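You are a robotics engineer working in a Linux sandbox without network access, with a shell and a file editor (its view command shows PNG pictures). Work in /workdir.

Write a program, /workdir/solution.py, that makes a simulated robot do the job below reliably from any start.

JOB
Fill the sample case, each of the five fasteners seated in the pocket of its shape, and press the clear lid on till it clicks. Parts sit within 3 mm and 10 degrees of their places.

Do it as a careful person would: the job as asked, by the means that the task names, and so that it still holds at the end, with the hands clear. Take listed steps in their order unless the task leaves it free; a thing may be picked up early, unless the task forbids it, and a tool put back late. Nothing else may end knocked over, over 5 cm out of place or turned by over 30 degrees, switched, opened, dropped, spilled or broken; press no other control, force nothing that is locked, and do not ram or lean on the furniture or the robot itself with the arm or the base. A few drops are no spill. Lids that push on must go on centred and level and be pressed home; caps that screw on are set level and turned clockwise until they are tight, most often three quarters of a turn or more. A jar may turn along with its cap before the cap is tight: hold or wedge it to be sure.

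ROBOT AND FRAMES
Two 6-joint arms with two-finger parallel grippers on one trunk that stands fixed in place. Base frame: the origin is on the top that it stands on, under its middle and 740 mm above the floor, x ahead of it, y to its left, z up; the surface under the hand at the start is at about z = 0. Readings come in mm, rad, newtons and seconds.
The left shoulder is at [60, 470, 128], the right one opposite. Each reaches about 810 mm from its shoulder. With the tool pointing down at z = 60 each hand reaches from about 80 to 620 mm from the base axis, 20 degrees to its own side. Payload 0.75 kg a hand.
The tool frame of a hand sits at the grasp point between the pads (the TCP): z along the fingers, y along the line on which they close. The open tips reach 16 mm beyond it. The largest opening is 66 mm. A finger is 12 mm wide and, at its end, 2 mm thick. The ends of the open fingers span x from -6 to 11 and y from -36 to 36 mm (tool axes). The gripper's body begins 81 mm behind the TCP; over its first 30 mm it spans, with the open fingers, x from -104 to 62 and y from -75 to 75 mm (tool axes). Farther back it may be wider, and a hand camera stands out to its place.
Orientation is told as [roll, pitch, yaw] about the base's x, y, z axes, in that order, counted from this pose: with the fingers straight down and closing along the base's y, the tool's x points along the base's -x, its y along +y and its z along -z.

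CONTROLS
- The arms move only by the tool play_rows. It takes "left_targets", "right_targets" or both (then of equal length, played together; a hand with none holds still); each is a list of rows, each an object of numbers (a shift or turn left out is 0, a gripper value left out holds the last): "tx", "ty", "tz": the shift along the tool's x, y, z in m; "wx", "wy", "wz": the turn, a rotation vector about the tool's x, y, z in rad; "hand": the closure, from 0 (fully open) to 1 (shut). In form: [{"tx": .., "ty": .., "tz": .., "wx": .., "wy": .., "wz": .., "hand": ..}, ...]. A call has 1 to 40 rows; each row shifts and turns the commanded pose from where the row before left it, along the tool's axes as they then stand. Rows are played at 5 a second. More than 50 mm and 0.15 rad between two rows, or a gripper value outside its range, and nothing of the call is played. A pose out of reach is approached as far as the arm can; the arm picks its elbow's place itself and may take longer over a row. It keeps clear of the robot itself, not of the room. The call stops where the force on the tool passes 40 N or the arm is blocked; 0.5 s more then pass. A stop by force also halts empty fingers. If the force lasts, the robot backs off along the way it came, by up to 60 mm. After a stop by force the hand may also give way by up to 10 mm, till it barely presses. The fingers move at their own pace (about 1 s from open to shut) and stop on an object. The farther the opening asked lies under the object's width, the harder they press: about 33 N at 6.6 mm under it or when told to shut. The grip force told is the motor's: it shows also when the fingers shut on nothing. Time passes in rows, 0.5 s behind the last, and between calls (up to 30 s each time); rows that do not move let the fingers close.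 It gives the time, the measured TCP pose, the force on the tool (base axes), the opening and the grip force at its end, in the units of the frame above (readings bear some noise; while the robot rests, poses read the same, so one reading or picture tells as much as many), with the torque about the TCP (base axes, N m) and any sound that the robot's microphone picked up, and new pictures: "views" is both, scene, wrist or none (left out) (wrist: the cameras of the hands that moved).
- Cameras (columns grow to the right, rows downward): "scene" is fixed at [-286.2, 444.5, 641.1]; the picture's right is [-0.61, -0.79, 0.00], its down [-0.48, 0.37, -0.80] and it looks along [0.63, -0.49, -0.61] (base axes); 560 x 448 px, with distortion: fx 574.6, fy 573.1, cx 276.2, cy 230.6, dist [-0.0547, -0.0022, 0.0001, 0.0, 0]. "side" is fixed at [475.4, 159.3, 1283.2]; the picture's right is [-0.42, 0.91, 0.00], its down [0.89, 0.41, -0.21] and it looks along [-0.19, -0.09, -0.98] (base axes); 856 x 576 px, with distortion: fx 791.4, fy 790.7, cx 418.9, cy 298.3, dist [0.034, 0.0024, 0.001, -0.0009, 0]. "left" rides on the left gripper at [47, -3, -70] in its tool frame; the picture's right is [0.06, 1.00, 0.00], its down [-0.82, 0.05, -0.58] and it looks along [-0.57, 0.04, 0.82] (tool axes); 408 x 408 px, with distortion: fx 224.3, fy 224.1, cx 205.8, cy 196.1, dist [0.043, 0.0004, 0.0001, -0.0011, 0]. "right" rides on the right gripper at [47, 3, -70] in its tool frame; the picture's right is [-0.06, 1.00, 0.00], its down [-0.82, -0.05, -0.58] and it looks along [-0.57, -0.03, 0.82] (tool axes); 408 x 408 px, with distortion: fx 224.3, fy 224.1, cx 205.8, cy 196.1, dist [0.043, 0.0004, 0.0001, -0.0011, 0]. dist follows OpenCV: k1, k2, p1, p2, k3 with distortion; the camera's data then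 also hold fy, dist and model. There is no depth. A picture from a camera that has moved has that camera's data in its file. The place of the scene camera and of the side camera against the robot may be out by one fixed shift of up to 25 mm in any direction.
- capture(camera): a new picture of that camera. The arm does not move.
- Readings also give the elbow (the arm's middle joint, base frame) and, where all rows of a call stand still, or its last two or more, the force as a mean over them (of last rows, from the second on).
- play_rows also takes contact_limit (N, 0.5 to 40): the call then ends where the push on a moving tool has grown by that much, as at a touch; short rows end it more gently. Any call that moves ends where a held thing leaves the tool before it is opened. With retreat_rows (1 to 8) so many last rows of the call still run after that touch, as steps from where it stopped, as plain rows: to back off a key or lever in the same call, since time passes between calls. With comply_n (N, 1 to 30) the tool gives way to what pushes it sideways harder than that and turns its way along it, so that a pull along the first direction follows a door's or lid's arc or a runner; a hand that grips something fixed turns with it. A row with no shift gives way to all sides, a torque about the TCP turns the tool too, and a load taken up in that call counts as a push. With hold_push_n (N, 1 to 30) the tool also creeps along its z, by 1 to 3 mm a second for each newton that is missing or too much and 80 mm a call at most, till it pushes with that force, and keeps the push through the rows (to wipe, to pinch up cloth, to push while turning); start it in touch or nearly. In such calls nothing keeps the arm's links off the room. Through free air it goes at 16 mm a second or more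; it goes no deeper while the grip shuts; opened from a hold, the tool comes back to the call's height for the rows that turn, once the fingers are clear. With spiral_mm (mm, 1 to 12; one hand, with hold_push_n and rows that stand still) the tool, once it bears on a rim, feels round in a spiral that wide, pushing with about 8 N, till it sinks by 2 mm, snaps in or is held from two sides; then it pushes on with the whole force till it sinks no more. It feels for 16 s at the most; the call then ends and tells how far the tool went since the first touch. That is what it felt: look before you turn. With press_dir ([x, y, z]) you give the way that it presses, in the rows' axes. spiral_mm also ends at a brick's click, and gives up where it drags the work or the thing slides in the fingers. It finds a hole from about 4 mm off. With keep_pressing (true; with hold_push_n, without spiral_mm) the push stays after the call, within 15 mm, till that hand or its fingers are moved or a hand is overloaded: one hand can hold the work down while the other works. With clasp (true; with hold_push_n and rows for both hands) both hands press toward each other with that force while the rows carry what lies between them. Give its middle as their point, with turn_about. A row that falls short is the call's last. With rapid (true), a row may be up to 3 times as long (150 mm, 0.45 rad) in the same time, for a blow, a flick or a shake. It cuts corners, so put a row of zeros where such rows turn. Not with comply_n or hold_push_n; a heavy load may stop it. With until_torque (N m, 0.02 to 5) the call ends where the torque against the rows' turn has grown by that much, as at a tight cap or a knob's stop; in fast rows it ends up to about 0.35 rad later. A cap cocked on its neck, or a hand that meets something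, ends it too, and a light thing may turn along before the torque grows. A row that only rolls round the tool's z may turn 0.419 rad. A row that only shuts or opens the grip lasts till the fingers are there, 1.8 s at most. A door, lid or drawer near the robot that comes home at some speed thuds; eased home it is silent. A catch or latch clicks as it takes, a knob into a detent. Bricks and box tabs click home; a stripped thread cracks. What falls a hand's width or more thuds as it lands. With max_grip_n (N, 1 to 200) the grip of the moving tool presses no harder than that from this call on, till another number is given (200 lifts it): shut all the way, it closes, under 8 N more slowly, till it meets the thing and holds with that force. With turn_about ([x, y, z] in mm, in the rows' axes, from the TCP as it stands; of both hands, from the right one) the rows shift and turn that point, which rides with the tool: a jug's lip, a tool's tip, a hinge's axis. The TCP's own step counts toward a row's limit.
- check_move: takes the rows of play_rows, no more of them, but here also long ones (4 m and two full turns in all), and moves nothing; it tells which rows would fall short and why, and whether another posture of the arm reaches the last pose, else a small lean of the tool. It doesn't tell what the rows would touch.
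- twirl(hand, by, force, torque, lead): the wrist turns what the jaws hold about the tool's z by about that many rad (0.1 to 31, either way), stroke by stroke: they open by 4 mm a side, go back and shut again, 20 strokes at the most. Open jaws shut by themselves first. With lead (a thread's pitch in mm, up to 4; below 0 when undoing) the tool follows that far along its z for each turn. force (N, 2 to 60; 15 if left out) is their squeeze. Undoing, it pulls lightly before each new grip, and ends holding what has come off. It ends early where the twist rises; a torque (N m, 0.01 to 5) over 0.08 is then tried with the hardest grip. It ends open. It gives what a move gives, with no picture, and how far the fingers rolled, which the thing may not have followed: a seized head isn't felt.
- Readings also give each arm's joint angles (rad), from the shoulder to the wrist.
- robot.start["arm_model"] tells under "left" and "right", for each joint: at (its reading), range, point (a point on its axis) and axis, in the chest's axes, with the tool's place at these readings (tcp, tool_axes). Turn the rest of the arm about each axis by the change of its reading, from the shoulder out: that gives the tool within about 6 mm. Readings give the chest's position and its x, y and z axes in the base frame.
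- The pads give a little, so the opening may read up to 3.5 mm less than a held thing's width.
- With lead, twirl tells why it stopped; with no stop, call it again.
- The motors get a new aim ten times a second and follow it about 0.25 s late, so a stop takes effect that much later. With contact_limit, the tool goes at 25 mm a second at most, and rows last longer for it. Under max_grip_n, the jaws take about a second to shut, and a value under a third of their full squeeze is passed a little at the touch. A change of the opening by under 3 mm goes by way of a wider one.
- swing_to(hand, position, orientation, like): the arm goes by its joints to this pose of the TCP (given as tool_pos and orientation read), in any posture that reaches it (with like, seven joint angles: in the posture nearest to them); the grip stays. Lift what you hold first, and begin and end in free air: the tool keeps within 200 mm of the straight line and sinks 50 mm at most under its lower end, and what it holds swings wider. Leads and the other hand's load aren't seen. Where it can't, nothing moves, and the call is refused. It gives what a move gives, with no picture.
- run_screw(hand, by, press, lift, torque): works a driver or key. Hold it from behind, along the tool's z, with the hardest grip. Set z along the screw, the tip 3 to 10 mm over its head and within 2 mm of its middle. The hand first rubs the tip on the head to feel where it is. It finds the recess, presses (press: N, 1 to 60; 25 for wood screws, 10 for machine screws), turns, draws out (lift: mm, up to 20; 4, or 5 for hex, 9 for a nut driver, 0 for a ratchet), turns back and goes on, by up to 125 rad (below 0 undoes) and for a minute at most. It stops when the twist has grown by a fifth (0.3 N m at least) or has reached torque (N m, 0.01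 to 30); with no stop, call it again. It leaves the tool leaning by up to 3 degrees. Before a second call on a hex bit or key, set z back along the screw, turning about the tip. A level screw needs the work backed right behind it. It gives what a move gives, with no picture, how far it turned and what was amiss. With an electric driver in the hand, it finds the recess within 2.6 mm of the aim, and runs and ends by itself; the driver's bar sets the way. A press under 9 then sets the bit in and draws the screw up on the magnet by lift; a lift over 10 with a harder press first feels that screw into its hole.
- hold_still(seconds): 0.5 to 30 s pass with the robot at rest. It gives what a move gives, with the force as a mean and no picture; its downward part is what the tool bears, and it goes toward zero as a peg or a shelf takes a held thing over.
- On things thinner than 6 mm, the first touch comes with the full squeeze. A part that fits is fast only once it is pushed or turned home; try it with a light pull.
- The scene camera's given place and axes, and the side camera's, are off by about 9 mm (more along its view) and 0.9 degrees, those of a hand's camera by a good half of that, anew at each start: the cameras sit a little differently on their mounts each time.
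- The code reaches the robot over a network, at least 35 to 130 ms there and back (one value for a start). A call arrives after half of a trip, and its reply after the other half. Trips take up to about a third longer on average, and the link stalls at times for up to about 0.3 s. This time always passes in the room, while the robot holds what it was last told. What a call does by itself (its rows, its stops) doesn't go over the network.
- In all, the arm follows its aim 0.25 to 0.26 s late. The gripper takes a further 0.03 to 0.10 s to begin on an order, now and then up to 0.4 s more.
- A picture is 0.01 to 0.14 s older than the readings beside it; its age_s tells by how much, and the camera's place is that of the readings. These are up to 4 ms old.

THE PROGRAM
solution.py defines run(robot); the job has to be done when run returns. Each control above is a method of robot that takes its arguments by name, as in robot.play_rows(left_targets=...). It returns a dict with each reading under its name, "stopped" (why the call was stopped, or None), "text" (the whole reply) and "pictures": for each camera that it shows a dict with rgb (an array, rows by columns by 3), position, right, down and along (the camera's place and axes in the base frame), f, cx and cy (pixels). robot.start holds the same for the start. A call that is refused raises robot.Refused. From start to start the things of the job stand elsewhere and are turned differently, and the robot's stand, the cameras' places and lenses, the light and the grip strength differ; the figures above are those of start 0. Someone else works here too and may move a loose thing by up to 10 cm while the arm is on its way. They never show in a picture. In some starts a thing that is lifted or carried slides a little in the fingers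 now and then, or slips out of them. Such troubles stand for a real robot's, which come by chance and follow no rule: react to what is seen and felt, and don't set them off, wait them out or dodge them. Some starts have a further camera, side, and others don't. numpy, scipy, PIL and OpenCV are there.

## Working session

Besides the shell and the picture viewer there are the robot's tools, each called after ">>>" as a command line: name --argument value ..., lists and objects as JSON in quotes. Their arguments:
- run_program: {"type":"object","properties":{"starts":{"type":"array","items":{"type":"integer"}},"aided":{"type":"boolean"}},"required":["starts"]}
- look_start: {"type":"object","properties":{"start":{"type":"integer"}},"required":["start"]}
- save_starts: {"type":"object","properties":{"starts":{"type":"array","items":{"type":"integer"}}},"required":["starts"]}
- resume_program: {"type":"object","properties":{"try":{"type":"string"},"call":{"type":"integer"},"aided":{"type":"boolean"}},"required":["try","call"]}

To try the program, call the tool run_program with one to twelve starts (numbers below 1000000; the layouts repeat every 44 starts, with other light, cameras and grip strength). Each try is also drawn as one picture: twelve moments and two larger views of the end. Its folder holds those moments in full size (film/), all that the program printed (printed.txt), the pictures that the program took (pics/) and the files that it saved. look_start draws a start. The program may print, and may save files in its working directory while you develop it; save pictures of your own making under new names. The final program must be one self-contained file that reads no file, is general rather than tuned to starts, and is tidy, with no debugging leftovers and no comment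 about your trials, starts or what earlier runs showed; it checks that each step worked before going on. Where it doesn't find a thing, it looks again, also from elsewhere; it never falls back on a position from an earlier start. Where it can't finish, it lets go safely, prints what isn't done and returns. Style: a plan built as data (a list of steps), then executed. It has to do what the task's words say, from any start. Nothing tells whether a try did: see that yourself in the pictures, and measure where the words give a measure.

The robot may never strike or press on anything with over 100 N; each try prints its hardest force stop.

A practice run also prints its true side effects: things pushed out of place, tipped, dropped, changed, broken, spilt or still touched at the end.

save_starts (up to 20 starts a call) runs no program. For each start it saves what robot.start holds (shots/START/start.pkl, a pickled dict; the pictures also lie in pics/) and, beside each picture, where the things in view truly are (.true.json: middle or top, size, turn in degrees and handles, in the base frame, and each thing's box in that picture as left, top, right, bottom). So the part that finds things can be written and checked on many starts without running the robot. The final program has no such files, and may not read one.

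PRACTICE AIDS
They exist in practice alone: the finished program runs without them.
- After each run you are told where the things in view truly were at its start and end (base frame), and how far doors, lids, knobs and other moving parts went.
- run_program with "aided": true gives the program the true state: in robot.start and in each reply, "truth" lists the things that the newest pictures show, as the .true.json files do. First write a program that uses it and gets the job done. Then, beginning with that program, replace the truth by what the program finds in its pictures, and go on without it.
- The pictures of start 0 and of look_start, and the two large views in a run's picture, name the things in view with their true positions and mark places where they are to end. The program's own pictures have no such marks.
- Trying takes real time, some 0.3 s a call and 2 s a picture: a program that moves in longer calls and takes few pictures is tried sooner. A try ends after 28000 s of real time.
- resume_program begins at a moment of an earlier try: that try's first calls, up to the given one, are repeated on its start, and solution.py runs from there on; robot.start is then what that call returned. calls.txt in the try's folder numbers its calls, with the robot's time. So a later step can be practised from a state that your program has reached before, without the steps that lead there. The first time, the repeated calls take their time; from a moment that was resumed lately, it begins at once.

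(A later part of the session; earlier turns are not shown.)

>>> run_program --starts '[9,10,11,13,14,18,24,30]' --aided true

```text
start 9: the program ran to its end; ended at 2182 s after 1911 calls; force stops 0; side effects: none; picture: runs/029_start9/film.png
truly, at the start (base frame, mm): sample case middle [108.0, 277.0, 11.0], turned -97.0 degrees; two-hole stopper middle [102.0, 36.0, 7.0], turned 91.0 degrees; ball stopper middle [240.0, 40.0, 11.0], turned 154.0 degrees; wheel stopper middle [315.0, 365.0, 7.0], turned 10.0 degrees; strap buckle middle [335.0, 202.0, 7.0], turned 100.0 degrees; cube stopper middle [248.0, 155.0, 11.0], turned 23.0 degrees; case lid middle [413.0, 40.0, 25.0], turned 110.0 degrees; leaflet middle [554.0, -430.0, 133.0], turned -90.0 degrees; dispenser foot middle [275.0, -430.0, 49.0], turned -90.0 degrees; spool middle [255.0, -600.0, 29.0], turned -90.0 degrees; empty spool middle [365.0, -670.0, 29.0], turned -90.0 degrees; scrap tray middle [285.0, -230.0, 13.0], turned -90.0 degrees; stock carton middle [595.0, 470.0, 60.0], turned -88.0 degrees; stock carton middle [605.0, 200.0, 50.0], turned -93.0 degrees
truly, at the end (base frame, mm): sample case middle [107.0, 265.0, 11.0], turned -97.0 degrees; two-hole stopper middle [200.0, 211.0, 7.0], turned 119.0 degrees; ball stopper middle [81.0, 265.0, 26.0], turned 11.0 degrees; wheel stopper middle [75.0, 207.0, 22.0], turned -97.0 degrees; strap buckle middle [200.0, 370.0, 7.0], turned 120.0 degrees; cube stopper middle [126.0, 201.0, 26.0], turned -98.0 degrees; case lid middle [413.0, 40.0, 25.0], turned 110.0 degrees; leaflet middle [554.0, -430.0, 133.0], turned -90.0 degrees; dispenser foot middle [275.0, -430.0, 49.0], turned -90.0 degrees; spool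 middle [255.0, -600.0, 29.0], turned -90.0 degrees; empty spool middle [365.0, -670.0, 29.0], turned -90.0 degrees; stock carton middle [595.0, 470.0, 60.0], turned -88.0 degrees; scrap tray middle [285.0, -230.0, 13.0], turned -90.0 degrees; stock carton middle [605.0, 200.0, 50.0], turned -93.0 degrees
seat the buckle: the buckle doesn't go in
seat the buckle: the buckle doesn't go in
seat the buckle: the buckle doesn't go in
seat the buckle: the buckle doesn't go in
seat the buckle: the buckle doesn't go in
seat the buckle: the buckle doesn't go in
seat the buckle: the buckle doesn't go in
seat the buckle: the buckle doesn't go in
seat the wheel: the wheel doesn't go in
seat the wheel: the wheel doesn't go in
seat the two-hole: the case isn't where it was
seat the two-hole: the case isn't where it was
seat the two-hole: the case isn't where it was
seat the two-hole: the case isn't where it was
seat the two-hole: the case isn't where it was
seat the two-hole: the case isn't where it was
seat the two-hole: the case isn't where it was
seat the two-hole: the case isn't where it was
seat the cube: the cube doesn't go in
seat the cube: the cube doesn't go in
Not done: seat the buckle; seat the two-hole; check the filling; press the lid on

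start 10: the program ran to its end; ended at 371 s after 355 calls; force stops 0; side effects: none; picture: runs/029_start10/film.png
truly, at the start (base frame, mm): sample case middle [241.0, 163.0, 11.0], turned -39.0 degrees; two-hole stopper middle [362.0, -18.0, 7.0], turned 94.0 degrees; ball stopper middle [298.0, -64.0, 11.0], turned 118.0 degrees; wheel stopper middle [331.0, 351.0, 7.0], turned -66.0 degrees; strap buckle middle [242.0, -9.0, 7.0], turned 64.0 degrees; cube stopper middle [393.0, 229.0, 11.0], turned -115.0 degrees; case lid middle [485.0, 51.0, 25.0], turned -83.0 degrees; scrap tray middle [335.0, -280.0, 13.0], turned -90.0 degrees; stock carton middle [655.0, 150.0, 50.0], turned -93.0 degrees
truly, at the end (base frame, mm): sample case middle [241.0, 162.0, 11.0], turned -39.0 degrees; two-hole stopper middle [177.0, 181.0, 22.0], turned -40.0 degrees; ball stopper middle [225.0, 143.0, 26.0], turned 72.0 degrees; wheel stopper middle [273.0, 103.0, 22.0], turned -39.0 degrees; strap buckle middle [209.0, 221.0, 22.0], turned -40.0 degrees; cube stopper middle [305.0, 144.0, 26.0], turned 51.0 degrees; case lid middle [241.0, 162.0, 34.0], turned 141.0 degrees; dispenser foot middle [325.0, -480.0, 49.0], turned -90.0 degrees; scrap tray middle [335.0, -280.0, 13.0], turned -90.0 degrees; leaflet middle [604.0, -480.0, 133.0], turned -90.0 degrees; spool middle [305.0, -650.0, 29.0], turned -90.0 degrees; stock carton middle [645.0, 420.0, 60.0], turned -88.0 degrees; empty spool middle [415.0, -720.0, 29.0], turned -90.0 degrees; stock carton middle [655.0, 150.0, 50.0], turned -93.0 degrees
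The case is filled and its lid has clicked home.

start 11: the program ran to its end; ended at 769 s after 600 calls; force stops 0; side effects: none; picture: runs/029_start11/film.png
truly, at the start (base frame, mm): sample case middle [117.0, 287.0, 11.0], turned -32.0 degrees; two-hole stopper middle [250.0, 69.0, 7.0], turned 174.0 degrees; ball stopper middle [263.0, 283.0, 11.0], turned 136.0 degrees; wheel stopper middle [439.0, 307.0, 7.0], turned -25.0 degrees; strap buckle middle [372.0, -144.0, 7.0], turned -102.0 degrees; cube stopper middle [242.0, 143.0, 11.0], turned 170.0 degrees; case lid middle [368.0, 127.0, 25.0], turned -94.0 degrees; scrap tray middle [335.0, -280.0, 13.0], turned -90.0 degrees; stock carton middle [645.0, 420.0, 60.0], turned -88.0 degrees; stock carton middle [655.0, 150.0, 50.0], turned -93.0 degrees
truly, at the end (base frame, mm): sample case middle [116.0, 288.0, 11.0], turned -32.0 degrees; two-hole stopper middle [50.0, 299.0, 22.0], turned -32.0 degrees; ball stopper middle [102.0, 268.0, 26.0], turned 98.0 degrees; wheel stopper middle [155.0, 234.0, 22.0], turned -31.0 degrees; strap buckle middle [78.0, 343.0, 22.0], turned -32.0 degrees; cube stopper middle [183.0, 278.0, 26.0], turned 148.0 degrees; case lid middle [281.0, 227.0, 25.0], turned -120.0 degrees; dispenser foot middle [325.0, -480.0, 49.0], turned -90.0 degrees; scrap tray middle [335.0, -280.0, 13.0], turned -90.0 degrees; leaflet middle [604.0, -480.0, 133.0], turned -90.0 degrees; spool middle [305.0, -650.0, 29.0], turned -90.0 degrees; stock carton middle [645.0, 420.0, 60.0], turned -88.0 degrees; empty spool middle [415.0, -720.0, 29.0], turned -90.0 degrees; stock carton middle [655.0, 150.0, 50.0], turned -93.0 degrees
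press the lid on: the lid has shifted in the hand
press the lid on: stopped in row 8 (left hand): the held thing left the tool; the commanded pose is now the measured one
press the lid on: stopped in row 9 (left hand): the held thing left the tool; the commanded pose is now the measured one
press the lid on: the lid has shifted in the hand
press the lid on: the lid has shifted in the hand
press the lid on: stopped in row 8 (left hand): the held thing left the tool; the commanded pose is now the measured one
press the lid on: the lid has shifted in the hand
press the lid on: stopped in row 8 (left hand): the held thing left the tool; the commanded pose is now the measured one
Not done: press the lid on

start 13: the program ran to its end; ended at 446 s after 373 calls; force stops 0; side effects: none; picture: runs/029_start13/film.png
truly, at the start (base frame, mm): sample case middle [201.0, 193.0, 11.0], turned -179.0 degrees; two-hole stopper middle [245.0, 7.0, 7.0], turned -146.0 degrees; ball stopper middle [399.0, -46.0, 11.0], turned 44.0 degrees; wheel stopper middle [414.0, 263.0, 7.0], turned 92.0 degrees; strap buckle middle [97.0, 52.0, 7.0], turned 93.0 degrees; cube stopper middle [351.0, -32.0, 11.0], turned -104.0 degrees; case lid middle [443.0, 111.0, 25.0], turned 148.0 degrees; scrap tray middle [335.0, -280.0, 13.0], turned -90.0 degrees; stock carton middle [655.0, 150.0, 50.0], turned -93.0 degrees
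truly, at the end (base frame, mm): sample case middle [201.0, 194.0, 11.0], turned -178.0 degrees; two-hole stopper middle [262.0, 222.0, 22.0], turned -179.0 degrees; ball stopper middle [199.0, 221.0, 26.0], turned -87.0 degrees; wheel stopper middle [138.0, 218.0, 22.0], turned -178.0 degrees; strap buckle middle [263.0, 170.0, 22.0], turned 2.0 degrees; cube stopper middle [140.0, 166.0, 26.0], turned 92.0 degrees; case lid middle [201.0, 194.0, 34.0], turned -178.0 degrees; dispenser foot middle [325.0, -480.0, 49.0], turned -90.0 degrees; scrap tray middle [335.0, -280.0, 13.0], turned -90.0 degrees; leaflet middle [604.0, -480.0, 133.0], turned -90.0 degrees; spool middle [305.0, -650.0, 29.0], turned -90.0 degrees; stock carton middle [645.0, 420.0, 60.0], turned -88.0 degrees; empty spool middle [415.0, -720.0, 29.0], turned -90.0 degrees; stock carton middle [655.0, 150.0, 50.0], turned -93.0 degrees
press the lid on: the lid has shifted in the hand
The case is filled and its lid has clicked home.

start 14: the program ran to its end; ended at 586 s after 524 calls; force stops 0; side effects: none; picture: runs/029_start14/film.png
truly, at the start (base frame, mm): sample case middle [254.0, 177.0, 11.0], turned -77.0 degrees; two-hole stopper middle [93.0, 11.0, 7.0], turned 129.0 degrees; ball stopper middle [197.0, -21.0, 11.0], turned 31.0 degrees; wheel stopper middle [335.0, 437.0, 7.0], turned -78.0 degrees; strap buckle middle [491.0, -79.0, 7.0], turned 8.0 degrees; cube stopper middle [530.0, 314.0, 11.0], turned -102.0 degrees; case lid middle [436.0, 221.0, 25.0], turned -97.0 degrees; scrap tray middle [335.0, -280.0, 13.0], turned -90.0 degrees; stock carton middle [645.0, 420.0, 60.0], turned -88.0 degrees; stock carton middle [655.0, 150.0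, 50.0], turned -93.0 degrees
truly, at the end (base frame, mm): sample case middle [255.0, 176.0, 11.0], turned -77.0 degrees; two-hole stopper middle [216.0, 231.0, 22.0], turned 104.0 degrees; ball stopper middle [231.0, 170.0, 26.0], turned 169.0 degrees; wheel stopper middle [244.0, 110.0, 22.0], turned -77.0 degrees; strap buckle middle [266.0, 243.0, 22.0], turned 103.0 degrees; cube stopper middle [295.0, 122.0, 26.0], turned -167.0 degrees; case lid middle [255.0, 176.0, 34.0], turned 103.0 degrees; dispenser foot middle [325.0, -480.0, 49.0], turned -90.0 degrees; scrap tray middle [335.0, -280.0, 13.0], turned -90.0 degrees; leaflet middle [604.0, -480.0, 133.0], turned -90.0 degrees; spool middle [305.0, -650.0, 29.0], turned -90.0 degrees; stock carton middle [645.0, 420.0, 60.0], turned -88.0 degrees; empty spool middle [415.0, -720.0, 29.0], turned -90.0 degrees; stock carton middle [655.0, 150.0, 50.0], turned -93.0 degrees
seat the cube: the cube doesn't go in
The case is filled and its lid has clicked home.

start 18: the program ran to its end; ended at 5134 s after 4667 calls; force stops 0; side effects: none; picture: runs/029_start18/film.png
truly, at the start (base frame, mm): sample case middle [139.0, 262.0, 11.0], turned -164.0 degrees; two-hole stopper middle [213.0, 52.0, 7.0], turned -84.0 degrees; ball stopper middle [326.0, 142.0, 11.0], turned -47.0 degrees; wheel stopper middle [426.0, 257.0, 7.0], turned -65.0 degrees; strap buckle middle [305.0, 4.0, 7.0], turned -151.0 degrees; cube stopper middle [324.0, 233.0, 11.0], turned -1.0 degrees; case lid middle [481.0, 29.0, 25.0], turned 51.0 degrees; leaflet middle [554.0, -380.0, 133.0], turned -90.0 degrees; empty spool middle [365.0, -620.0, 29.0], turned -90.0 degrees; spool middle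 [255.0, -550.0, 29.0], turned -90.0 degrees; dispenser foot middle [275.0, -380.0, 49.0], turned -90.0 degrees; scrap tray middle [285.0, -180.0, 13.0], turned -90.0 degrees; stock carton middle [605.0, 250.0, 50.0], turned -93.0 degrees
truly, at the end (base frame, mm): sample case middle [155.0, 232.0, 11.0], turned -166.0 degrees; two-hole stopper middle [274.0, 319.0, 7.0], turned 0.0 degrees; ball stopper middle [272.0, 161.0, 11.0], turned 8.0 degrees; wheel stopper middle [153.0, 119.0, 7.0], turned 120.0 degrees; strap buckle middle [193.0, 153.0, 7.0], turned -123.0 degrees; cube stopper middle [190.0, 78.0, 11.0], turned -1.0 degrees; case lid middle [481.0, 29.0, 25.0], turned 51.0 degrees; leaflet middle [554.0, -380.0, 133.0], turned -90.0 degrees; empty spool middle [365.0, -620.0, 29.0], turned -90.0 degrees; spool middle [255.0, -550.0, 29.0], turned -90.0 degrees; dispenser foot middle [275.0, -380.0, 49.0], turned -90.0 degrees; stock carton middle [595.0, 520.0, 60.0], turned -88.0 degrees; stock carton middle [605.0, 250.0, 50.0], turned -93.0 degrees; scrap tray middle [285.0, -180.0, 13.0], turned -90.0 degrees
seat the buckle: the buckle isn't where it was
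seat the buckle: the buckle doesn't go in
seat the buckle: the buckle doesn't go in
seat the buckle: the buckle doesn't go in
seat the buckle: the buckle doesn't go in
seat the buckle: the buckle doesn't go in
seat the buckle: the buckle doesn't go in
seat the buckle: the buckle doesn't go in
seat the wheel: the wheel doesn't go in
seat the wheel: the wheel doesn't go in
seat the wheel: the wheel doesn't go in
seat the wheel: the wheel doesn't go in
seat the wheel: the wheel doesn't go in
seat the wheel: the wheel doesn't go in
seat the wheel: the wheel doesn't go in
seat the wheel: the wheel doesn't go in
seat the two-hole: the two-hole doesn't go in
seat the two-hole: the two-hole doesn't go in
seat the two-hole: the two-hole doesn't go in
seat the two-hole: the two-hole doesn't go in
seat the two-hole: the two-hole doesn't go in
seat the two-hole: the two-hole doesn't go in
seat the two-hole: the two-hole doesn't go in
seat the two-hole: the two-hole doesn't go in
seat the cube: the cube doesn't go in
seat the cube: the cube doesn't go in
seat the cube: the cube doesn't go in
seat the cube: the cube doesn't go in
seat the cube: the cube doesn't go in
seat the cube: the cube doesn't go in
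seat the cube: the cube doesn't go in
seat the cube: the cube doesn't go in
seat the ball: the ball doesn't go in
seat the ball: the ball doesn't go in
seat the ball: the ball doesn't go in
seat the ball: the ball doesn't go in
seat the ball: the ball doesn't go in
seat the ball: the ball doesn't go in
seat the ball: the ball doesn't go in
seat the ball: the ball doesn't go in
Not done: seat the buckle; seat the wheel; seat the two-hole; seat the cube; seat the ball; check the filling; press the lid on

start 24: the program ran to its end; ended at 436 s after 384 calls; force stops 0; side effects: none; picture: runs/029_start24/film.png
truly, at the start (base frame, mm): sample case middle [193.0, 166.0, 11.0], turned 96.0 degrees; two-hole stopper middle [422.0, -65.0, 7.0], turned -101.0 degrees; ball stopper middle [218.0, -80.0, 11.0], turned 82.0 degrees; wheel stopper middle [350.0, 238.0, 7.0], turned 64.0 degrees; strap buckle middle [298.0, -71.0, 7.0], turned 17.0 degrees; cube stopper middle [431.0, 223.0, 11.0], turned 92.0 degrees; case lid middle [436.0, 99.0, 25.0], turned -11.0 degrees; scrap tray middle [335.0, -230.0, 13.0], turned -90.0 degrees; stock carton middle [655.0, 200.0, 50.0], turned -93.0 degrees; dispenser foot middle [325.0, -430.0, 49.0], turned -90.0 degrees
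truly, at the end (base frame, mm): sample case middle [194.0, 165.0, 11.0], turned 96.0 degrees; two-hole stopper middle [225.0, 106.0, 22.0], turned -83.0 degrees; ball stopper middle [218.0, 169.0, 26.0], turned -9.0 degrees; wheel stopper middle [213.0, 230.0, 22.0], turned 96.0 degrees; strap buckle middle [174.0, 100.0, 22.0], turned 95.0 degrees; cube stopper middle [161.0, 225.0, 26.0], turned -84.0 degrees; case lid middle [194.0, 165.0, 34.0], turned 96.0 degrees; dispenser foot middle [325.0, -430.0, 49.0], turned -90.0 degrees; leaflet middle [604.0, -430.0, 133.0], turned -90.0 degrees; spool middle [305.0, -600.0, 29.0], turned -90.0 degrees; scrap tray middle [335.0, -230.0, 13.0], turned -90.0 degrees; stock carton middle [645.0, 470.0, 60.0], turned -88.0 degrees; empty spool middle [415.0, -670.0, 29.0], turned -90.0 degrees; stock carton middle [655.0, 200.0, 50.0], turned -93.0 degrees
seat the cube: the cube isn't where it was
The case is filled and its lid has clicked home.

start 30: the program ran to its end; ended at 619 s after 553 calls; force stops 0; side effects: none; picture: runs/029_start30/film.png
truly, at the start (base frame, mm): sample case middle [178.0, -50.0, 11.0], turned 54.0 degrees; two-hole stopper middle [173.0, 115.0, 7.0], turned -65.0 degrees; ball stopper middle [291.0, 311.0, 11.0], turned -33.0 degrees; wheel stopper middle [480.0, 228.0, 7.0], turned -53.0 degrees; strap buckle middle [274.0, 179.0, 7.0], turned 141.0 degrees; cube stopper middle [254.0, 270.0, 11.0], turned 98.0 degrees; case lid middle [353.0, 445.0, 25.0], turned -18.0 degrees; dispenser foot middle [325.0, -480.0, 49.0], turned -90.0 degrees; leaflet middle [604.0, -480.0, 133.0], turned -90.0 degrees; spool middle [305.0, -650.0, 29.0], turned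 -90.0 degrees; scrap tray middle [335.0, -280.0, 13.0], turned -90.0 degrees; empty spool middle [415.0, -720.0, 29.0], turned -90.0 degrees
truly, at the end (base frame, mm): sample case middle [178.0, -51.0, 11.0], turned 55.0 degrees; two-hole stopper middle [164.0, -117.0, 22.0], turned 54.0 degrees; ball stopper middle [199.0, -65.0, 26.0], turned 72.0 degrees; wheel stopper middle [235.0, -15.0, 22.0], turned 54.0 degrees; strap buckle middle [121.0, -86.0, 22.0], turned -125.0 degrees; cube stopper middle [193.0, 15.0, 26.0], turned -35.0 degrees; case lid middle [178.0, -51.0, 34.0], turned 55.0 degrees; dispenser foot middle [325.0, -480.0, 49.0], turned -90.0 degrees; scrap tray middle [335.0, -280.0, 13.0], turned -90.0 degrees; leaflet middle [604.0, -480.0, 133.0], turned -90.0 degrees; spool middle [305.0, -650.0, 29.0], turned -90.0 degrees; stock carton middle [649.0, 422.0, 60.0], turned -86.0 degrees; empty spool middle [415.0, -720.0, 29.0], turned -90.0 degrees; stock carton middle [655.0, 150.0, 50.0], turned -93.0 degrees
seat the buckle: the buckle isn't where it was
seat the wheel: the fingers missed the wheel
seat the wheel: the wheel doesn't go in
The case is filled and its lid has clicked home.
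```

```bash
cd /workdir; ls; ls src dev; wc -l src/*; cat dev/sm.sh; cat dev/mk.sh
```

```text
bak
dev
pics
runs
shots
solution.py
src
start0
view
dev:
an6.py
an9.py
ba_case.py
ba_case2.py
ba_case3.py
ba_fing.py
ba_fing2.py
ba_lid.py
ba_parts.py
case_ba.pkl
case_ba3.pkl
common.py
devlib.py
e1.py
e10.py
e11.py
e12.py
e13.py
e14.py
e15.py
e16.py
e2.py
e20.py
e3.py
e4.py
e5.py
e6.py
e7.py
e8.py
e9.py
ed.py
explib.py
fits_008_start28.pkl
fits_008_start33.pkl
hyst.pkl
lib.py
lidviews.pkl
log.py
mk.sh
mont.py
ov.py
partviews.pkl
rec.py
refit_008_start28_left.pkl
refit_008_start28_right.pkl
refit_008_start33_left.pkl
refit_008_start33_right.pkl
rp.py
seats.pkl
show.py
sm.sh
t1.py
t10.py
t11.py
t12.py
t13.py
t14.py
t15.py
t16.py
t17.py
t18.py
t19.py
t2.py
t20.py
t21.py
t22.py
t3.py
t30.py
t31.py
t4.py
t40.py
t41.py
t42.py
t43.py
t44.py
t45.py
t46.py
t5.py
t50.py
t51.py
t52.py
t53.py
t54.py
t55.py
t56.py
t6.py
t7.py
t8.py
t9.py
tab.py

src:
a_geom.py
b_shot.py
c_fingers.py
d_case.py
e_parts.py
f_lid.py
f_solids.py
g_kin.py
h_world.py
i_arm.py
j_room.py
k_spot.py
l_bench.py
m_grips.py
n_job.py
o_run.py
  157 src/a_geom.py
  138 src/b_shot.py
   59 src/c_fingers.py
  103 src/d_case.py
  105 src/e_parts.py
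   41 src/f_lid.py
   26 src/f_solids.py
   66 src/g_kin.py
   65 src/h_world.py
  197 src/i_arm.py
  104 src/j_room.py
  102 src/k_spot.py
  206 src/l_bench.py
   89 src/m_grips.py
  249 src/n_job.py
   33 src/o_run.py
 1740 total
#!/bin/bash
# short summary of runs: troubles, sounds, relays
for d in /workdir/runs/$1_*; do echo "== $(basename $d) $(grep -c 'pick ' $d/exp.txt) picks, $(grep -c ' sight' $d/exp.txt) sights"; grep -E '>>|!|set down|False|cpu' $d/exp.txt | cut -c1-170 | head -${2:-14}; done
#!/bin/bash
# experiment build: library + recorder + given file
cat /workdir/src/[a-y]_*.py /workdir/dev/devlib.py /workdir/dev/$1 > /workdir/solution.py
```

```bash
cd /workdir; cat src/i_arm.py src/m_grips.py
```

```text
# ---------------------------------------------------------------- moving an arm

FULL_OPENING = 66.0
BORNE = 9.0


class Trouble(Exception):
    """A step didn't come off."""


def between(A, B, share):
    """The pose so far along the straight way from A to B."""
    step = to_vector(inv(A) @ B)
    return A @ from_vector(share * step)


class Arm:
    """One arm, its camera, and what it holds.

    Its joints stick: each follows its aim only once that has crossed a dead band.
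    """

    def __init__(self, robot, hand, world):
        self.robot, self.hand, self.world, self.chain = robot, hand, world, world.chains[hand]
        self.heard_click = False
        self.read(robot.start)
        self.aim, self.taken_up = self.joints, np.zeros(6)
        self.first_shot = Shot(robot.start["pictures"][hand])
        self.mount = inv(self.first_shot.pose) @ tool_reading(robot.start, hand)
        self.calibrated = False
        self.load = self.load_pose = self.hold = None
        self.load_known = False

    def read(self, reply):
        self.reply = reply
        self.opening, self.force = reply[self.hand + "_opening"], np.array(reply[self.hand + "_ft_force"])
        self.joints = self.chain.inverse(tool_reading(reply, self.hand))
        self.heard_click |= any(sound in str(reply.get("heard")) for sound in ("snap", "click"))

    @property
    def tool(self):
        return self.world.true_tool(self.hand, self.joints)

    def radius(self, T):
        return np.linalg.norm(T[:2, 3] - self.chain.shoulder[:2])

    def solve(self, tool):
        return self.world.joints_for(self.hand, tool)

    def dead_band(self):
        """Half of each joint's dead band; the shoulder's grows with the weight that it bears."""
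        return np.array([2.5, 2.0 + 0.018 * self.radius(self.chain.forward(self.joints)), 7.0, 3.5, 4.0, 3.5]) / 1000

    def line(self, start, end):
        """Joints along the straight way between two tool poses; None where it leaves the arm's reach."""
        count = 2 + int(np.linalg.norm(end[:3, 3] - start[:3, 3]) / 15)
        path = [self.solve(between(start, end, share)) for share in np.linspace(0, 1, count)]
        return None if any(q is None for q in path) else np.array(path)

    def paced(self, path, pace):
        """Aims along a path, so spaced that the tool goes at most pace mm in a row."""
        fine = np.concatenate([np.linspace(a, b, 4, endpoint=False) for a, b in zip(path, path[1:])] + [path[-1:]])
        poses = [self.chain.forward(q) for q in fine]
        steps = np.array([to_vector(inv(a) @ b) for a, b in zip(poses, poses[1:])])
        turns = np.maximum(np.linalg.norm(steps[:, 3:], axis=1), np.abs(np.diff(fine, axis=0)).max(1))
        effort = np.r_[0, np.cumsum(np.maximum(np.linalg.norm(steps[:, :3], axis=1) / pace, turns / 0.135) + 1e-9)]
        marks = np.linspace(0, effort[-1], int(np.ceil(effort[-1])) + 1)[1:]
        return np.array([np.interp(marks, effort, column) for column in fine.T]).T

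    def rows(self, aims):
        poses = [self.chain.forward(q) for q in [self.aim, *aims]]
        steps = [to_vector(inv(a) @ b) / (1000, 1000, 1000, 1, 1, 1) for a, b in zip(poses, poses[1:])]
        return [dict(zip(("tx", "ty", "tz", "wx", "wy", "wz"), step.tolist())) for step in steps]

    def send(self, aims, opening=None, **options):
        """Plays joint aims, one a row."""
        for first in range(0, len(aims), 40):
            rows = self.rows(aims[first:first + 40])
            if opening is not None:
                rows[0]["hand"] = float(np.clip(1 - opening / FULL_OPENING, 0, 1))
            try:
                self.read(self.robot.play_rows(**{self.hand + "_targets": rows}, **options))
            except self.robot.Refused as refusal:
                raise Trouble(refusal)
            band = self.dead_band()
            for aim in aims[first:first + 40]:
                self.aim, self.taken_up = aim, np.clip(self.taken_up + aim - self.aim, -band, band)
            if self.reply["stopped"] or np.abs(self.aim - self.joints).max() > 0.15:
                self.aim, self.taken_up = self.joints, np.zeros(6)
            if self.reply["stopped"]:
                raise Trouble(self.reply["stopped"])

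    def allows(self, path, opening):
        """Whether the robot finds a path in reach and clear of itself."""
        rows = self.rows(path[np.unique(np.linspace(1, len(path) - 1, 30).astype(int))])
        rows[0]["hand"] = 1 - opening / FULL_OPENING
        try:
            return "fall short" not in self.robot.check_move(**{self.hand + "_targets": rows})["text"]
        except self.robot.Refused:
            return False

    def follow(self, path, pace, opening=None):
        """Goes along a path of joints through free air."""
        band = self.dead_band()
        self.send(self.paced(np.r_[[self.aim], path[1:] - (0, 0.5 * band[1], 0, 0, 0, 0)], pace), opening)

    def move(self, goal, pace=12.0, opening=None):
        """Goes straight from where the tool is to a pose, taking up each joint's dead band first."""
        path = self.line(self.tool, goal)
        if path is None:
            raise Trouble("the pose is out of reach")
        change = path[-1] - path[0]
        slack = np.where(np.abs(change) > 0.0008, np.sign(change) * self.dead_band() - self.taken_up, 0.0)
        self.send(self.paced(path - path[0] + self.aim + slack, pace), opening)

    def miss(self, goal, point):
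        """How far a point of the hand is from where it would be at a pose, and the hand's turn about the vertical."""
        return np.r_[apply(self.tool, point) - apply(goal, point), yaw_of(self.tool @ inv(goal))]

    def slopes(self, point):
        """The shift of a point of the hand, and the hand's turn, for a turn of each joint."""
        slopes = self.chain.jacobian(self.joints + self.world.errors[self.hand][:6])
        slopes[:3] += np.cross(slopes[3:].T, self.tool[:3, :3] @ point).T
        return slopes

    def step(self, change, rows=1):
        self.send([self.aim + change * (row + 1) / rows for row in range(rows)])

    def sink(self, point, drop):
        self.step(np.linalg.solve(self.slopes(point), (0, 0, -drop, 0, 0, 0)), int(np.ceil(abs(drop) / 1.5)))

    def lower(self, goal, point):
        """Goes straight down in short steps to the height of a pose, or till something bears the hand."""
        for _ in range(16):
            height = self.miss(goal, point)[2]
            if height < 0.6 or self.force[2] > BORNE:
                return
            self.sink(point, np.clip(0.6 * height, 0.8, 6.0))

    def trim(self, goal, point, beside, twist):
        """A step of the wrist, whose joints stick least, toward the plumb line of a pose. False if none was needed."""
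        miss, slopes = self.miss(goal, point)[[0, 1, 3]], self.slopes(point)[[0, 1, 5], 3:]
        change = -np.linalg.solve(slopes, miss)
        astray = np.r_[np.abs(change[:2]) * np.linalg.norm(slopes[:2, :2], axis=0) > beside, abs(miss[2]) > twist]
        if astray.any():
            way = np.sign(change)
            slack = np.maximum(0.4 * self.dead_band()[3:] - way * self.taken_up[3:], 0)
            self.step(np.r_[0, 0, 0, np.where(astray, np.clip(0.65 * change, -0.012, 0.012) + way * slack, 0)])
        return astray.any()

    def feel_round(self, point, radius):
        """Leads a point of the hand once round a small circle, by the wrist."""
        slopes = self.slopes(point)[[0, 1, 5], 3:]
        circle = at_height(np.r_[disc(radius, 8), [(radius, 0), (0, 0)]], 0.0)
        self.send([self.aim + np.r_[0, 0, 0, np.linalg.solve(slopes, aside)] for aside in circle])

    def ease_in(self, goal, point, twist):
        """Sinks to a pose: at first only while it is on the plumb line, and feeling for the way in where it is borne."""
        trims, radii = 0, [1.6, 2.2, 2.8]
        for _ in range(50):
            height, slack = self.miss(goal, point)[2], 1 + 0.1 * trims
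            if height < 0.3 or self.force[2] > BORNE and (height < 1.0 or not radii):
                return
            if self.force[2] > BORNE:
                self.feel_round(point, radii.pop(0))
            elif height > 2.5 and self.trim(goal, point, 0.35 * slack, twist * slack):
                trims += 1
            else:
                self.sink(point, 1.2)
                trims //= 2

    def ease_off(self, point):
        """Takes the hand's weight off what it touches."""
        for _ in range(12):
            if self.force[2] < 0:
                return
            self.sink(point, -np.clip(0.4 * self.force[2], 1.5, 4.5))

    def set_fingers(self, opening):
        self.send([self.aim] * 2, opening)
        for _ in range(3):
            before = self.opening
            self.send([self.aim])
            if abs(self.opening - before) < 0.3:
                break

    def look(self):
        self.send([self.aim], views="wrist")
        shot = Shot(self.reply["pictures"][self.hand])
        if not self.calibrated:
            first = self.first_shot, self.robot.start[self.hand + "_opening"]
            self.mount, self.calibrated = calibrate_mount([first, (shot, self.opening)], self.mount).T, True
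        shot.joints, shot.pose = self.joints, self.tool @ inv(self.mount)
        shot.hidden = finger_mask(shot, self.mount, self.opening)
        return shot


# ---------------------------------------------------------------- choosing how to take hold

# For each thing: the hand's turn against it, the width between the pads, and how much worse that hold is.
GRIPS = {
    "buckle": [(0, 31.8, 0.0), (180, 31.8, 0.0), (90, 49.8, 0.5), (270, 49.8, 0.5)],
    "cube": [(angle, 19.0, 0.0) for angle in range(0, 360, 90)],
    "two-hole": [(0, 19.9, 0.0), (180, 19.9, 0.0), (90, 35.8, 3.0), (270, 35.8, 3.0)],
    "ball": [(angle, 19.0, 0.0) for angle in range(0, 360, 30)],
    "wheel": [(90, 33.4, 0.0), (270, 33.4, 0.0)],
    "lid": [(0, 13.7, 0.0), (180, 13.7, 0.0)],
}
LEANS = np.array([0, 10, -10, 20, -20, 30, -30, 40]) * DEG
HOVER = 65.0


class Hold:
    """A way for an arm to hold a thing: the tool's pose in the thing's frame."""

    def __init__(self, name, arm, angle, width, lean, cost):
        self.arm, self.width, self.cost = arm, width, cost
        self.opening = min(width + 17, FULL_OPENING)
        self.tips = LID_TOP + 3.0 if name == "lid" else 5.5
        height = self.tips + 4 * np.cos(lean) + 5 * abs(np.sin(lean))
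        self.tool = shift(z=height) @ turn(z=angle * DEG) @ pose(DOWN) @ turn(y=-lean) @ shift(-PAD_X, 0, 4 - TIP_Z)


def places(name):
    """The poses in the case's frame at which a thing is home."""
    home = shift(z=PLATE_TOP) if name == "lid" else shift(*POCKETS[name][0], POCKET_FLOOR)
    return [home @ turn(z=yaw) for yaw in np.arange(0, 2 * np.pi - 0.01, PERIODS[name] or 30 * DEG)]


def ranked(costed):
    """The (cost, choice) pairs that can be done at all, cheapest first."""
    return sorted((pair for pair in costed if pair[0] < np.inf), key=lambda pair: pair[0])


class Chooser:
    """Ranks the ways to bring a thing home, or to where it can be taken better."""

    def __init__(self, bench, name):
        self.bench, self.name, self.room = bench, name, bench.room
        self.prisms = self.room.prisms([name])
        self.beside_case = self.room.prisms([name, "case"] + list(bench.seated) * (name == "lid"))
        self.onward, known = {}, {}
        for arm in bench.arms:
            for angle, width, worse in GRIPS[name]:
                for lean in LEANS:
                    hold = Hold(name, arm, angle, width, lean, worse + (lean / (20 * DEG)) ** 2 + (arm.hand == "right"))
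                    kind = arm, lean, angle % (round(PERIODS[name] / DEG) or 1)
                    if kind not in known:
                        known[kind] = min((cost for cost, _ in self.homes(hold)), default=np.inf)
                    self.onward[hold] = known[kind]
        self.detour = min(hold.cost + cost for hold, cost in self.onward.items()) + 7.0

    def cost(self, hold, at):
        """What it costs to come straight down to a thing at this pose."""
        tool = at @ hold.tool
        cost = self.room.cost(hold.arm, tool, hold.opening, self.beside_case if raised(self.name, at) else self.prisms)
        return cost if cost == np.inf else max(cost, self.room.strain(hold.arm, hold.arm.solve(shift(z=HOVER + 5) @ tool)))

    def homes(self, hold):
        """The thing's places in the case for a hold, each with its cost; better where the camera faces the case."""
        costed = []
        for place in places(self.name):
            ahead = apply(place @ hold.tool, (-45.0, 0.0, 0.0))
            blind = (self.name != "lid") * max(outside(BLOCK, ahead) + 10, 0) / 40
            costed.append((self.cost(hold, self.bench.poses["case"] @ place) + blind, place))
        return ranked(costed)

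    def holds(self, at):
        """The holds on the thing where it lies, best first."""
        return ranked([(hold.cost + self.cost(hold, at) + min(onward, self.detour), hold) for hold, onward in self.onward.items()])

    def spots(self, hold):
        """Free poses on the table where a hold can leave the thing, best first for taking it home from there."""
        finishing = [other for _, other in ranked([(other.cost + cost, other) for other, cost in self.onward.items()])[:8]]
        area, costed = self.bench.area, []
        grid = np.stack(np.meshgrid(*(np.arange(a, b, 40.0) for a, b in zip(area.min(0), area.max(0)))), -1).reshape(-1, 2)
        for xy in grid[outside(area, grid) < 0]:
            for yaw in np.arange(0, 360, 30) * DEG:
                at = flat(*xy, yaw)
                cost = self.cost(hold, at) if self.room.gap(apply(at, HULLS[self.name]), self.prisms) > 15 else np.inf
                if cost < 12:
                    costed.append((cost + min((other.cost + self.onward[other] + self.cost(other, at) for other in finishing),
                                              default=0.0) + apart(at, hold.arm.tool) / 300, at))
        return ranked(costed)
```

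```bash
cd /workdir; cat src/n_job.py src/o_run.py
```

```text
# ---------------------------------------------------------------- the job

TIPS = np.array([PAD_X, 0.0, TIP_Z])
HARDEST_PRESS = 36.0


class Job(Bench):
    """The steps of the job; achieved and seated tell what holds so far."""

    def __init__(self, robot):
        super().__init__(robot)
        self.achieved = set()

    # ------------------------------------------------------------ taking hold

    def reaches(self, arm, tool, opening):
        """Whether there is a way to above a pose and down to it."""
        above = shift(z=HOVER) @ tool
        path, down = self.room.route(arm, above), arm.line(above, tool)
        if path is None or down is None:
            return False
        self.make_way(arm)
        return arm.allows(np.r_[path, down], opening)

    def fetch(self, name):
        """Finds a thing and takes it, unless a hand has it already; gives that hand's arm."""
        for arm in self.arms:
            if arm.load == name:
                return arm
        self.free_hands()
        self.see_neighbours(name, *self.find(name))
        for _, hold in Chooser(self, name).holds(self.poses[name])[:12]:
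            if hold.arm not in self.tuned:
                self.tune(hold.arm)
            if self.reaches(hold.arm, self.poses[name] @ hold.tool, hold.opening):
                self.pick(name, hold)
                return hold.arm
        raise Trouble(f"no way to take the {name}")

    def pick(self, name, hold):
        arm, planned = hold.arm, self.poses[name]

        def goal(height):
            tool = self.poses[name] @ hold.tool
            floor = CASE_TOP * raised(name, self.poses[name])
            return shift(z=height + max(floor + 1.0 - lowest(tool, finger_points(hold.opening)), 0.0)) @ tool

        self.travel(arm, goal(HOVER))
        if not self.observe(name, arm, arm.look()) or moved(planned, self.poses[name]):
            raise Trouble(f"the {name} isn't where it was")
        arm.move(goal(SOLIDS[name][-1][:, 2].max() - hold.tips + 9), 15.0, hold.opening)
        if not self.track(name, arm, arm.look()):
            raise Trouble(f"the {name} isn't where it was")
        arm.move(goal(8.0), 8.0)
        arm.lower(goal(0.5), TIPS)
        if arm.miss(goal(0.0), TIPS)[2] < -1.2:
            arm.move(goal(0.0))
        arm.set_fingers(0.0)
        lying, squared = inv(arm.tool) @ self.poses[name], inv(hold.tool)
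        arm.load, arm.load_pose, arm.hold = name, pose(squared[:3, :3], (lying[0, 3], 0.0, lying[2, 3])), hold
        standing = stands(self.poses.pop(name))
        if not -4.5 < arm.opening - hold.width < 2.5:
            self.let_go(arm)
            raise Trouble(f"the fingers missed the {name}")
        doubt = ((1.5, 1.5, 0.3), (1.0, 1.0, 3.0)) if standing else (2.0, 6.0)
        seen = self.see_load(arm, arm.look(), *doubt)
        arm.load_known = standing and seen and self.tips_over(arm) > 3.5

    def see_load(self, arm, shot, slide=0.4, twist=0.7):
        """Refits where the load sits in the hand; False if it doesn't show there."""
        fit = self.fit(arm.load, shot, arm.mount @ arm.load_pose, spread(slide, twist))
        if fit.share < LEAST_SHARE[arm.load]:
            return False
        arm.load_pose = inv(arm.mount) @ fit.T
        for piece in SCREENS[arm.load]:
            shot.hide(apply(fit.T, piece))
        return True

    @staticmethod
    def tips_over(arm):
        """How far the fingertips are above the load's underside."""
        return lowest(inv(arm.load_pose), finger_points(arm.opening))

    # ------------------------------------------------------------ letting go

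    def let_go(self, arm):
        arm.ease_off(TIPS)
        name, T = arm.load, arm.tool @ arm.load_pose
        arm.load = None
        self.world.put(name, T if raised(name, T) or tilt_of(T) > 45 * DEG else levelled(T, 0.0))
        arm.set_fingers(min(max(arm.hold.opening, arm.opening + 12), FULL_OPENING))
        arm.move(shift(z=45) @ arm.tool)

    def set_down(self, arm):
        """Leaves the load at a free place on the table, or else on whatever is under it."""
        tools = [at @ inv(arm.load_pose) for _, at in Chooser(self, arm.load).spots(arm.hold)[:12]]
        tool = next((tool for tool in tools if self.reaches(arm, tool, arm.hold.opening)), None)
        if tool is None:
            tool = shift(z=-lowest(arm.tool @ arm.load_pose, HULLS[arm.load])) @ arm.tool
            arm.move(shift(z=HOVER) @ tool)
        else:
            self.travel(arm, shift(z=HOVER) @ tool)
            arm.move(shift(z=14) @ tool)
        arm.lower(shift(z=-2) @ tool, TIPS)
        self.let_go(arm)

    def free_hands(self):
        for arm in self.arms:
            if arm.load:
                self.set_down(arm)

    def recover(self):
        """Takes note of a load that is lost, and lifts the hands clear of the things."""
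        for arm in self.arms:
            if arm.load:
                with suppress(Trouble):
                    arm.set_fingers(0.0)
                if arm.opening < 0.4 * arm.hold.width:
                    self.world.put(arm.load, levelled(arm.tool @ arm.load_pose, 0.0), 60.0, 90.0)
                    self.achieved.discard("checked")
                    arm.load = None
            height = lowest(arm.tool @ arm.load_pose, HULLS[arm.load]) if arm.load else lowest(arm.tool, finger_points(arm.opening))
            if height < 60:
                arm.move(shift(z=70 - height) @ arm.tool)

    # ------------------------------------------------------------ bringing home

    def sight(self, arm):
        """Takes a picture; refits the load in the hand and the case under it."""
        shot = arm.look()
        if not (self.see_load(arm, shot) or self.see_load(arm, shot, 3.0, 8.0)):
            arm.load_known = False
            raise Trouble(f"the {arm.load} has shifted in the hand")
        before = self.poses["case"]
        if not (self.track("case", arm, shot) or self.observe("case", arm, shot)):
            self.recover()
            self.find("case", [arm])
        elif not moved(before, self.poses["case"]):
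            return
        raise Trouble("the case isn't where it was")

    def over(self, arm, place, height):
        """The tool's pose with the load so high above a place in the case."""
        return self.poses["case"] @ shift(z=height) @ place @ inv(arm.load_pose)

    def offset(self, arm, place):
        """How far the load is from a place in the case: shifts and turns."""
        return to_vector(inv(self.poses["case"] @ place) @ arm.tool @ arm.load_pose)

    def carry(self, name):
        """Brings a thing above its place, by way of the table where it has to be taken anew; gives the arm and the place."""
        for _ in range(4):
            arm = self.fetch(name)
            chooser = Chooser(self, name)
            for cost, place in chooser.homes(arm.hold) if arm.load_known else ():
                if cost <= chooser.detour and self.reaches(arm, self.over(arm, place, 0.0), arm.hold.opening):
                    self.travel(arm, self.over(arm, place, HOVER))
                    self.sight(arm)
                    return arm, place
            self.set_down(arm)
        raise Trouble(f"no way to the case with the {name}")

    def enter(self, arm, place):
        """Lowers the load well past the case's top, looking and correcting on the way."""
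        rim, point = CASE_TOP - place[2, 3], arm.load_pose[:3, 3]
        for _ in range(3):
            arm.move(self.over(arm, place, rim + 18))
            self.sight(arm)
            arm.move(self.over(arm, place, rim + 9), 6.0)
            arm.lower(self.over(arm, place, rim + 4), point)
            self.sight(arm)
            depth = np.clip(self.tips_over(arm) - 0.8, 3.0, 4.0)
            arm.ease_in(self.over(arm, place, rim - depth), point, 0.004 if arm.load == "lid" else 0.012)
            self.world.loosen("case", 1.0, 0.5)
            self.sight(arm)
            offset = self.offset(arm, place)
            if offset[2] < rim - 2.4 and np.linalg.norm(offset[:2]) < 3.0:
                return
        arm.load_known = False
        raise Trouble(f"the {arm.load} doesn't go in")

    def see_seat(self, name, arm, shot):
        """Looks whether a fastener shows seated where it was left, and refines its place as a mark on the case."""
        place, case = self.seated.pop(name), self.expect("case", arm, shot)[0]
        views = [(shot, part_matcher(PARTS[name], balanced(shot, self.poses["case"]), True))]
        fit = fit_pose(views, case @ place, spread((1.5, 1.5, 0.3), (1.0, 1.0, 4.0)), (8, 5, 3, 2))
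        seat = levelled(inv(case) @ fit.T, POCKET_FLOOR)
        if fit.share >= LEAST_SHARE[name] and apart(seat, shift(*POCKETS[name][0])) < 3.0:
            self.seated[name] = seat
        return name in self.seated

    # ------------------------------------------------------------ the steps

    def get_bearings(self):
        self.survey()
        self.achieved.add("found")

    def stow(self, name):
        arm, place = self.carry(name)
        self.enter(arm, place)
        self.let_go(arm)
        self.seated[name] = place
        self.world.loosen("case", 1.0, 0.5)
        shot = arm.look()
        if not self.track("case", arm, shot):
            arm, shot = self.find("case")
        if not self.see_seat(name, arm, shot):
            raise Trouble(f"the {name} isn't seated")

    def check_filling(self):
        """Looks at the uncovered case from two sides."""
        self.free_hands()
        self.find("lid")
        if not stands(self.poses["lid"]):
            self.set_down(self.fetch("lid"))
        unlike = None
        for _ in range(2):
            arm, shot = self.look_for("case", None, unlike) or self.find("case")
            unlike = arm.tool
            astray = [name for name in PARTS if not self.see_seat(name, arm, shot)]
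            if astray:
                raise Trouble("not seated: " + ", ".join(astray))
        self.achieved.add("checked")

    def close(self):
        arm, place = self.carry("lid")
        self.enter(arm, place)
        arm.heard_click = False
        with suppress(Trouble):
            for _ in range(30):
                if arm.force[2] > HARDEST_PRESS or arm.heard_click and self.offset(arm, place)[2] < 2.0:
                    break
                arm.sink(arm.load_pose[:3, 3], 1.5)
        if not arm.heard_click:
            self.achieved.discard("checked")
            raise Trouble("the lid hasn't clicked home")
        self.achieved.add("closed")
        self.let_go(arm)

    def withdraw(self):
        for arm in self.arms:
            if arm.load and "closed" in self.achieved:
                self.let_go(arm)
        self.free_hands()
        for arm in self.arms:
            self.park(arm)
        self.achieved.add("clear")


# ---------------------------------------------------------------- the plan

Step = namedtuple("Step", "title action arguments needs achieves")
PLAN = [
    Step("find the things", Job.get_bearings, (), (), "found"),
    *(Step(f"seat the {name}", Job.stow, (name,), ("found",), name) for name in PARTS),
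    Step("check the filling", Job.check_filling, (), tuple(PARTS), "checked"),
    Step("press the lid on", Job.close, (), ("checked",), "closed"),
    Step("take the hands clear", Job.withdraw, (), (), "clear"),
]
TRIES = 8


def run(robot):
    """Takes the first step whose result doesn't hold, again and again, till none is left that may be tried."""
    job, failures, troubled = Job(robot), Counter(), False
    while True:
        holds = job.achieved.union(job.seated)
        undone = [step for step in PLAN if step.achieves not in holds]
        step = next((step for step in undone if holds.issuperset(step.needs) and failures[step] < TRIES), None)
        if step is None:
            break
        try:
            if troubled:
                job.recover()
                troubled = False
            else:
                step.action(job, *step.arguments)
        except Trouble as trouble:
            print(f"{step.title}: {trouble}")
            failures[step] += 1
            troubled = True
    print("Not done: " + "; ".join(step.title for step in undone) if undone else "The case is filled and its lid has clicked home.")
```

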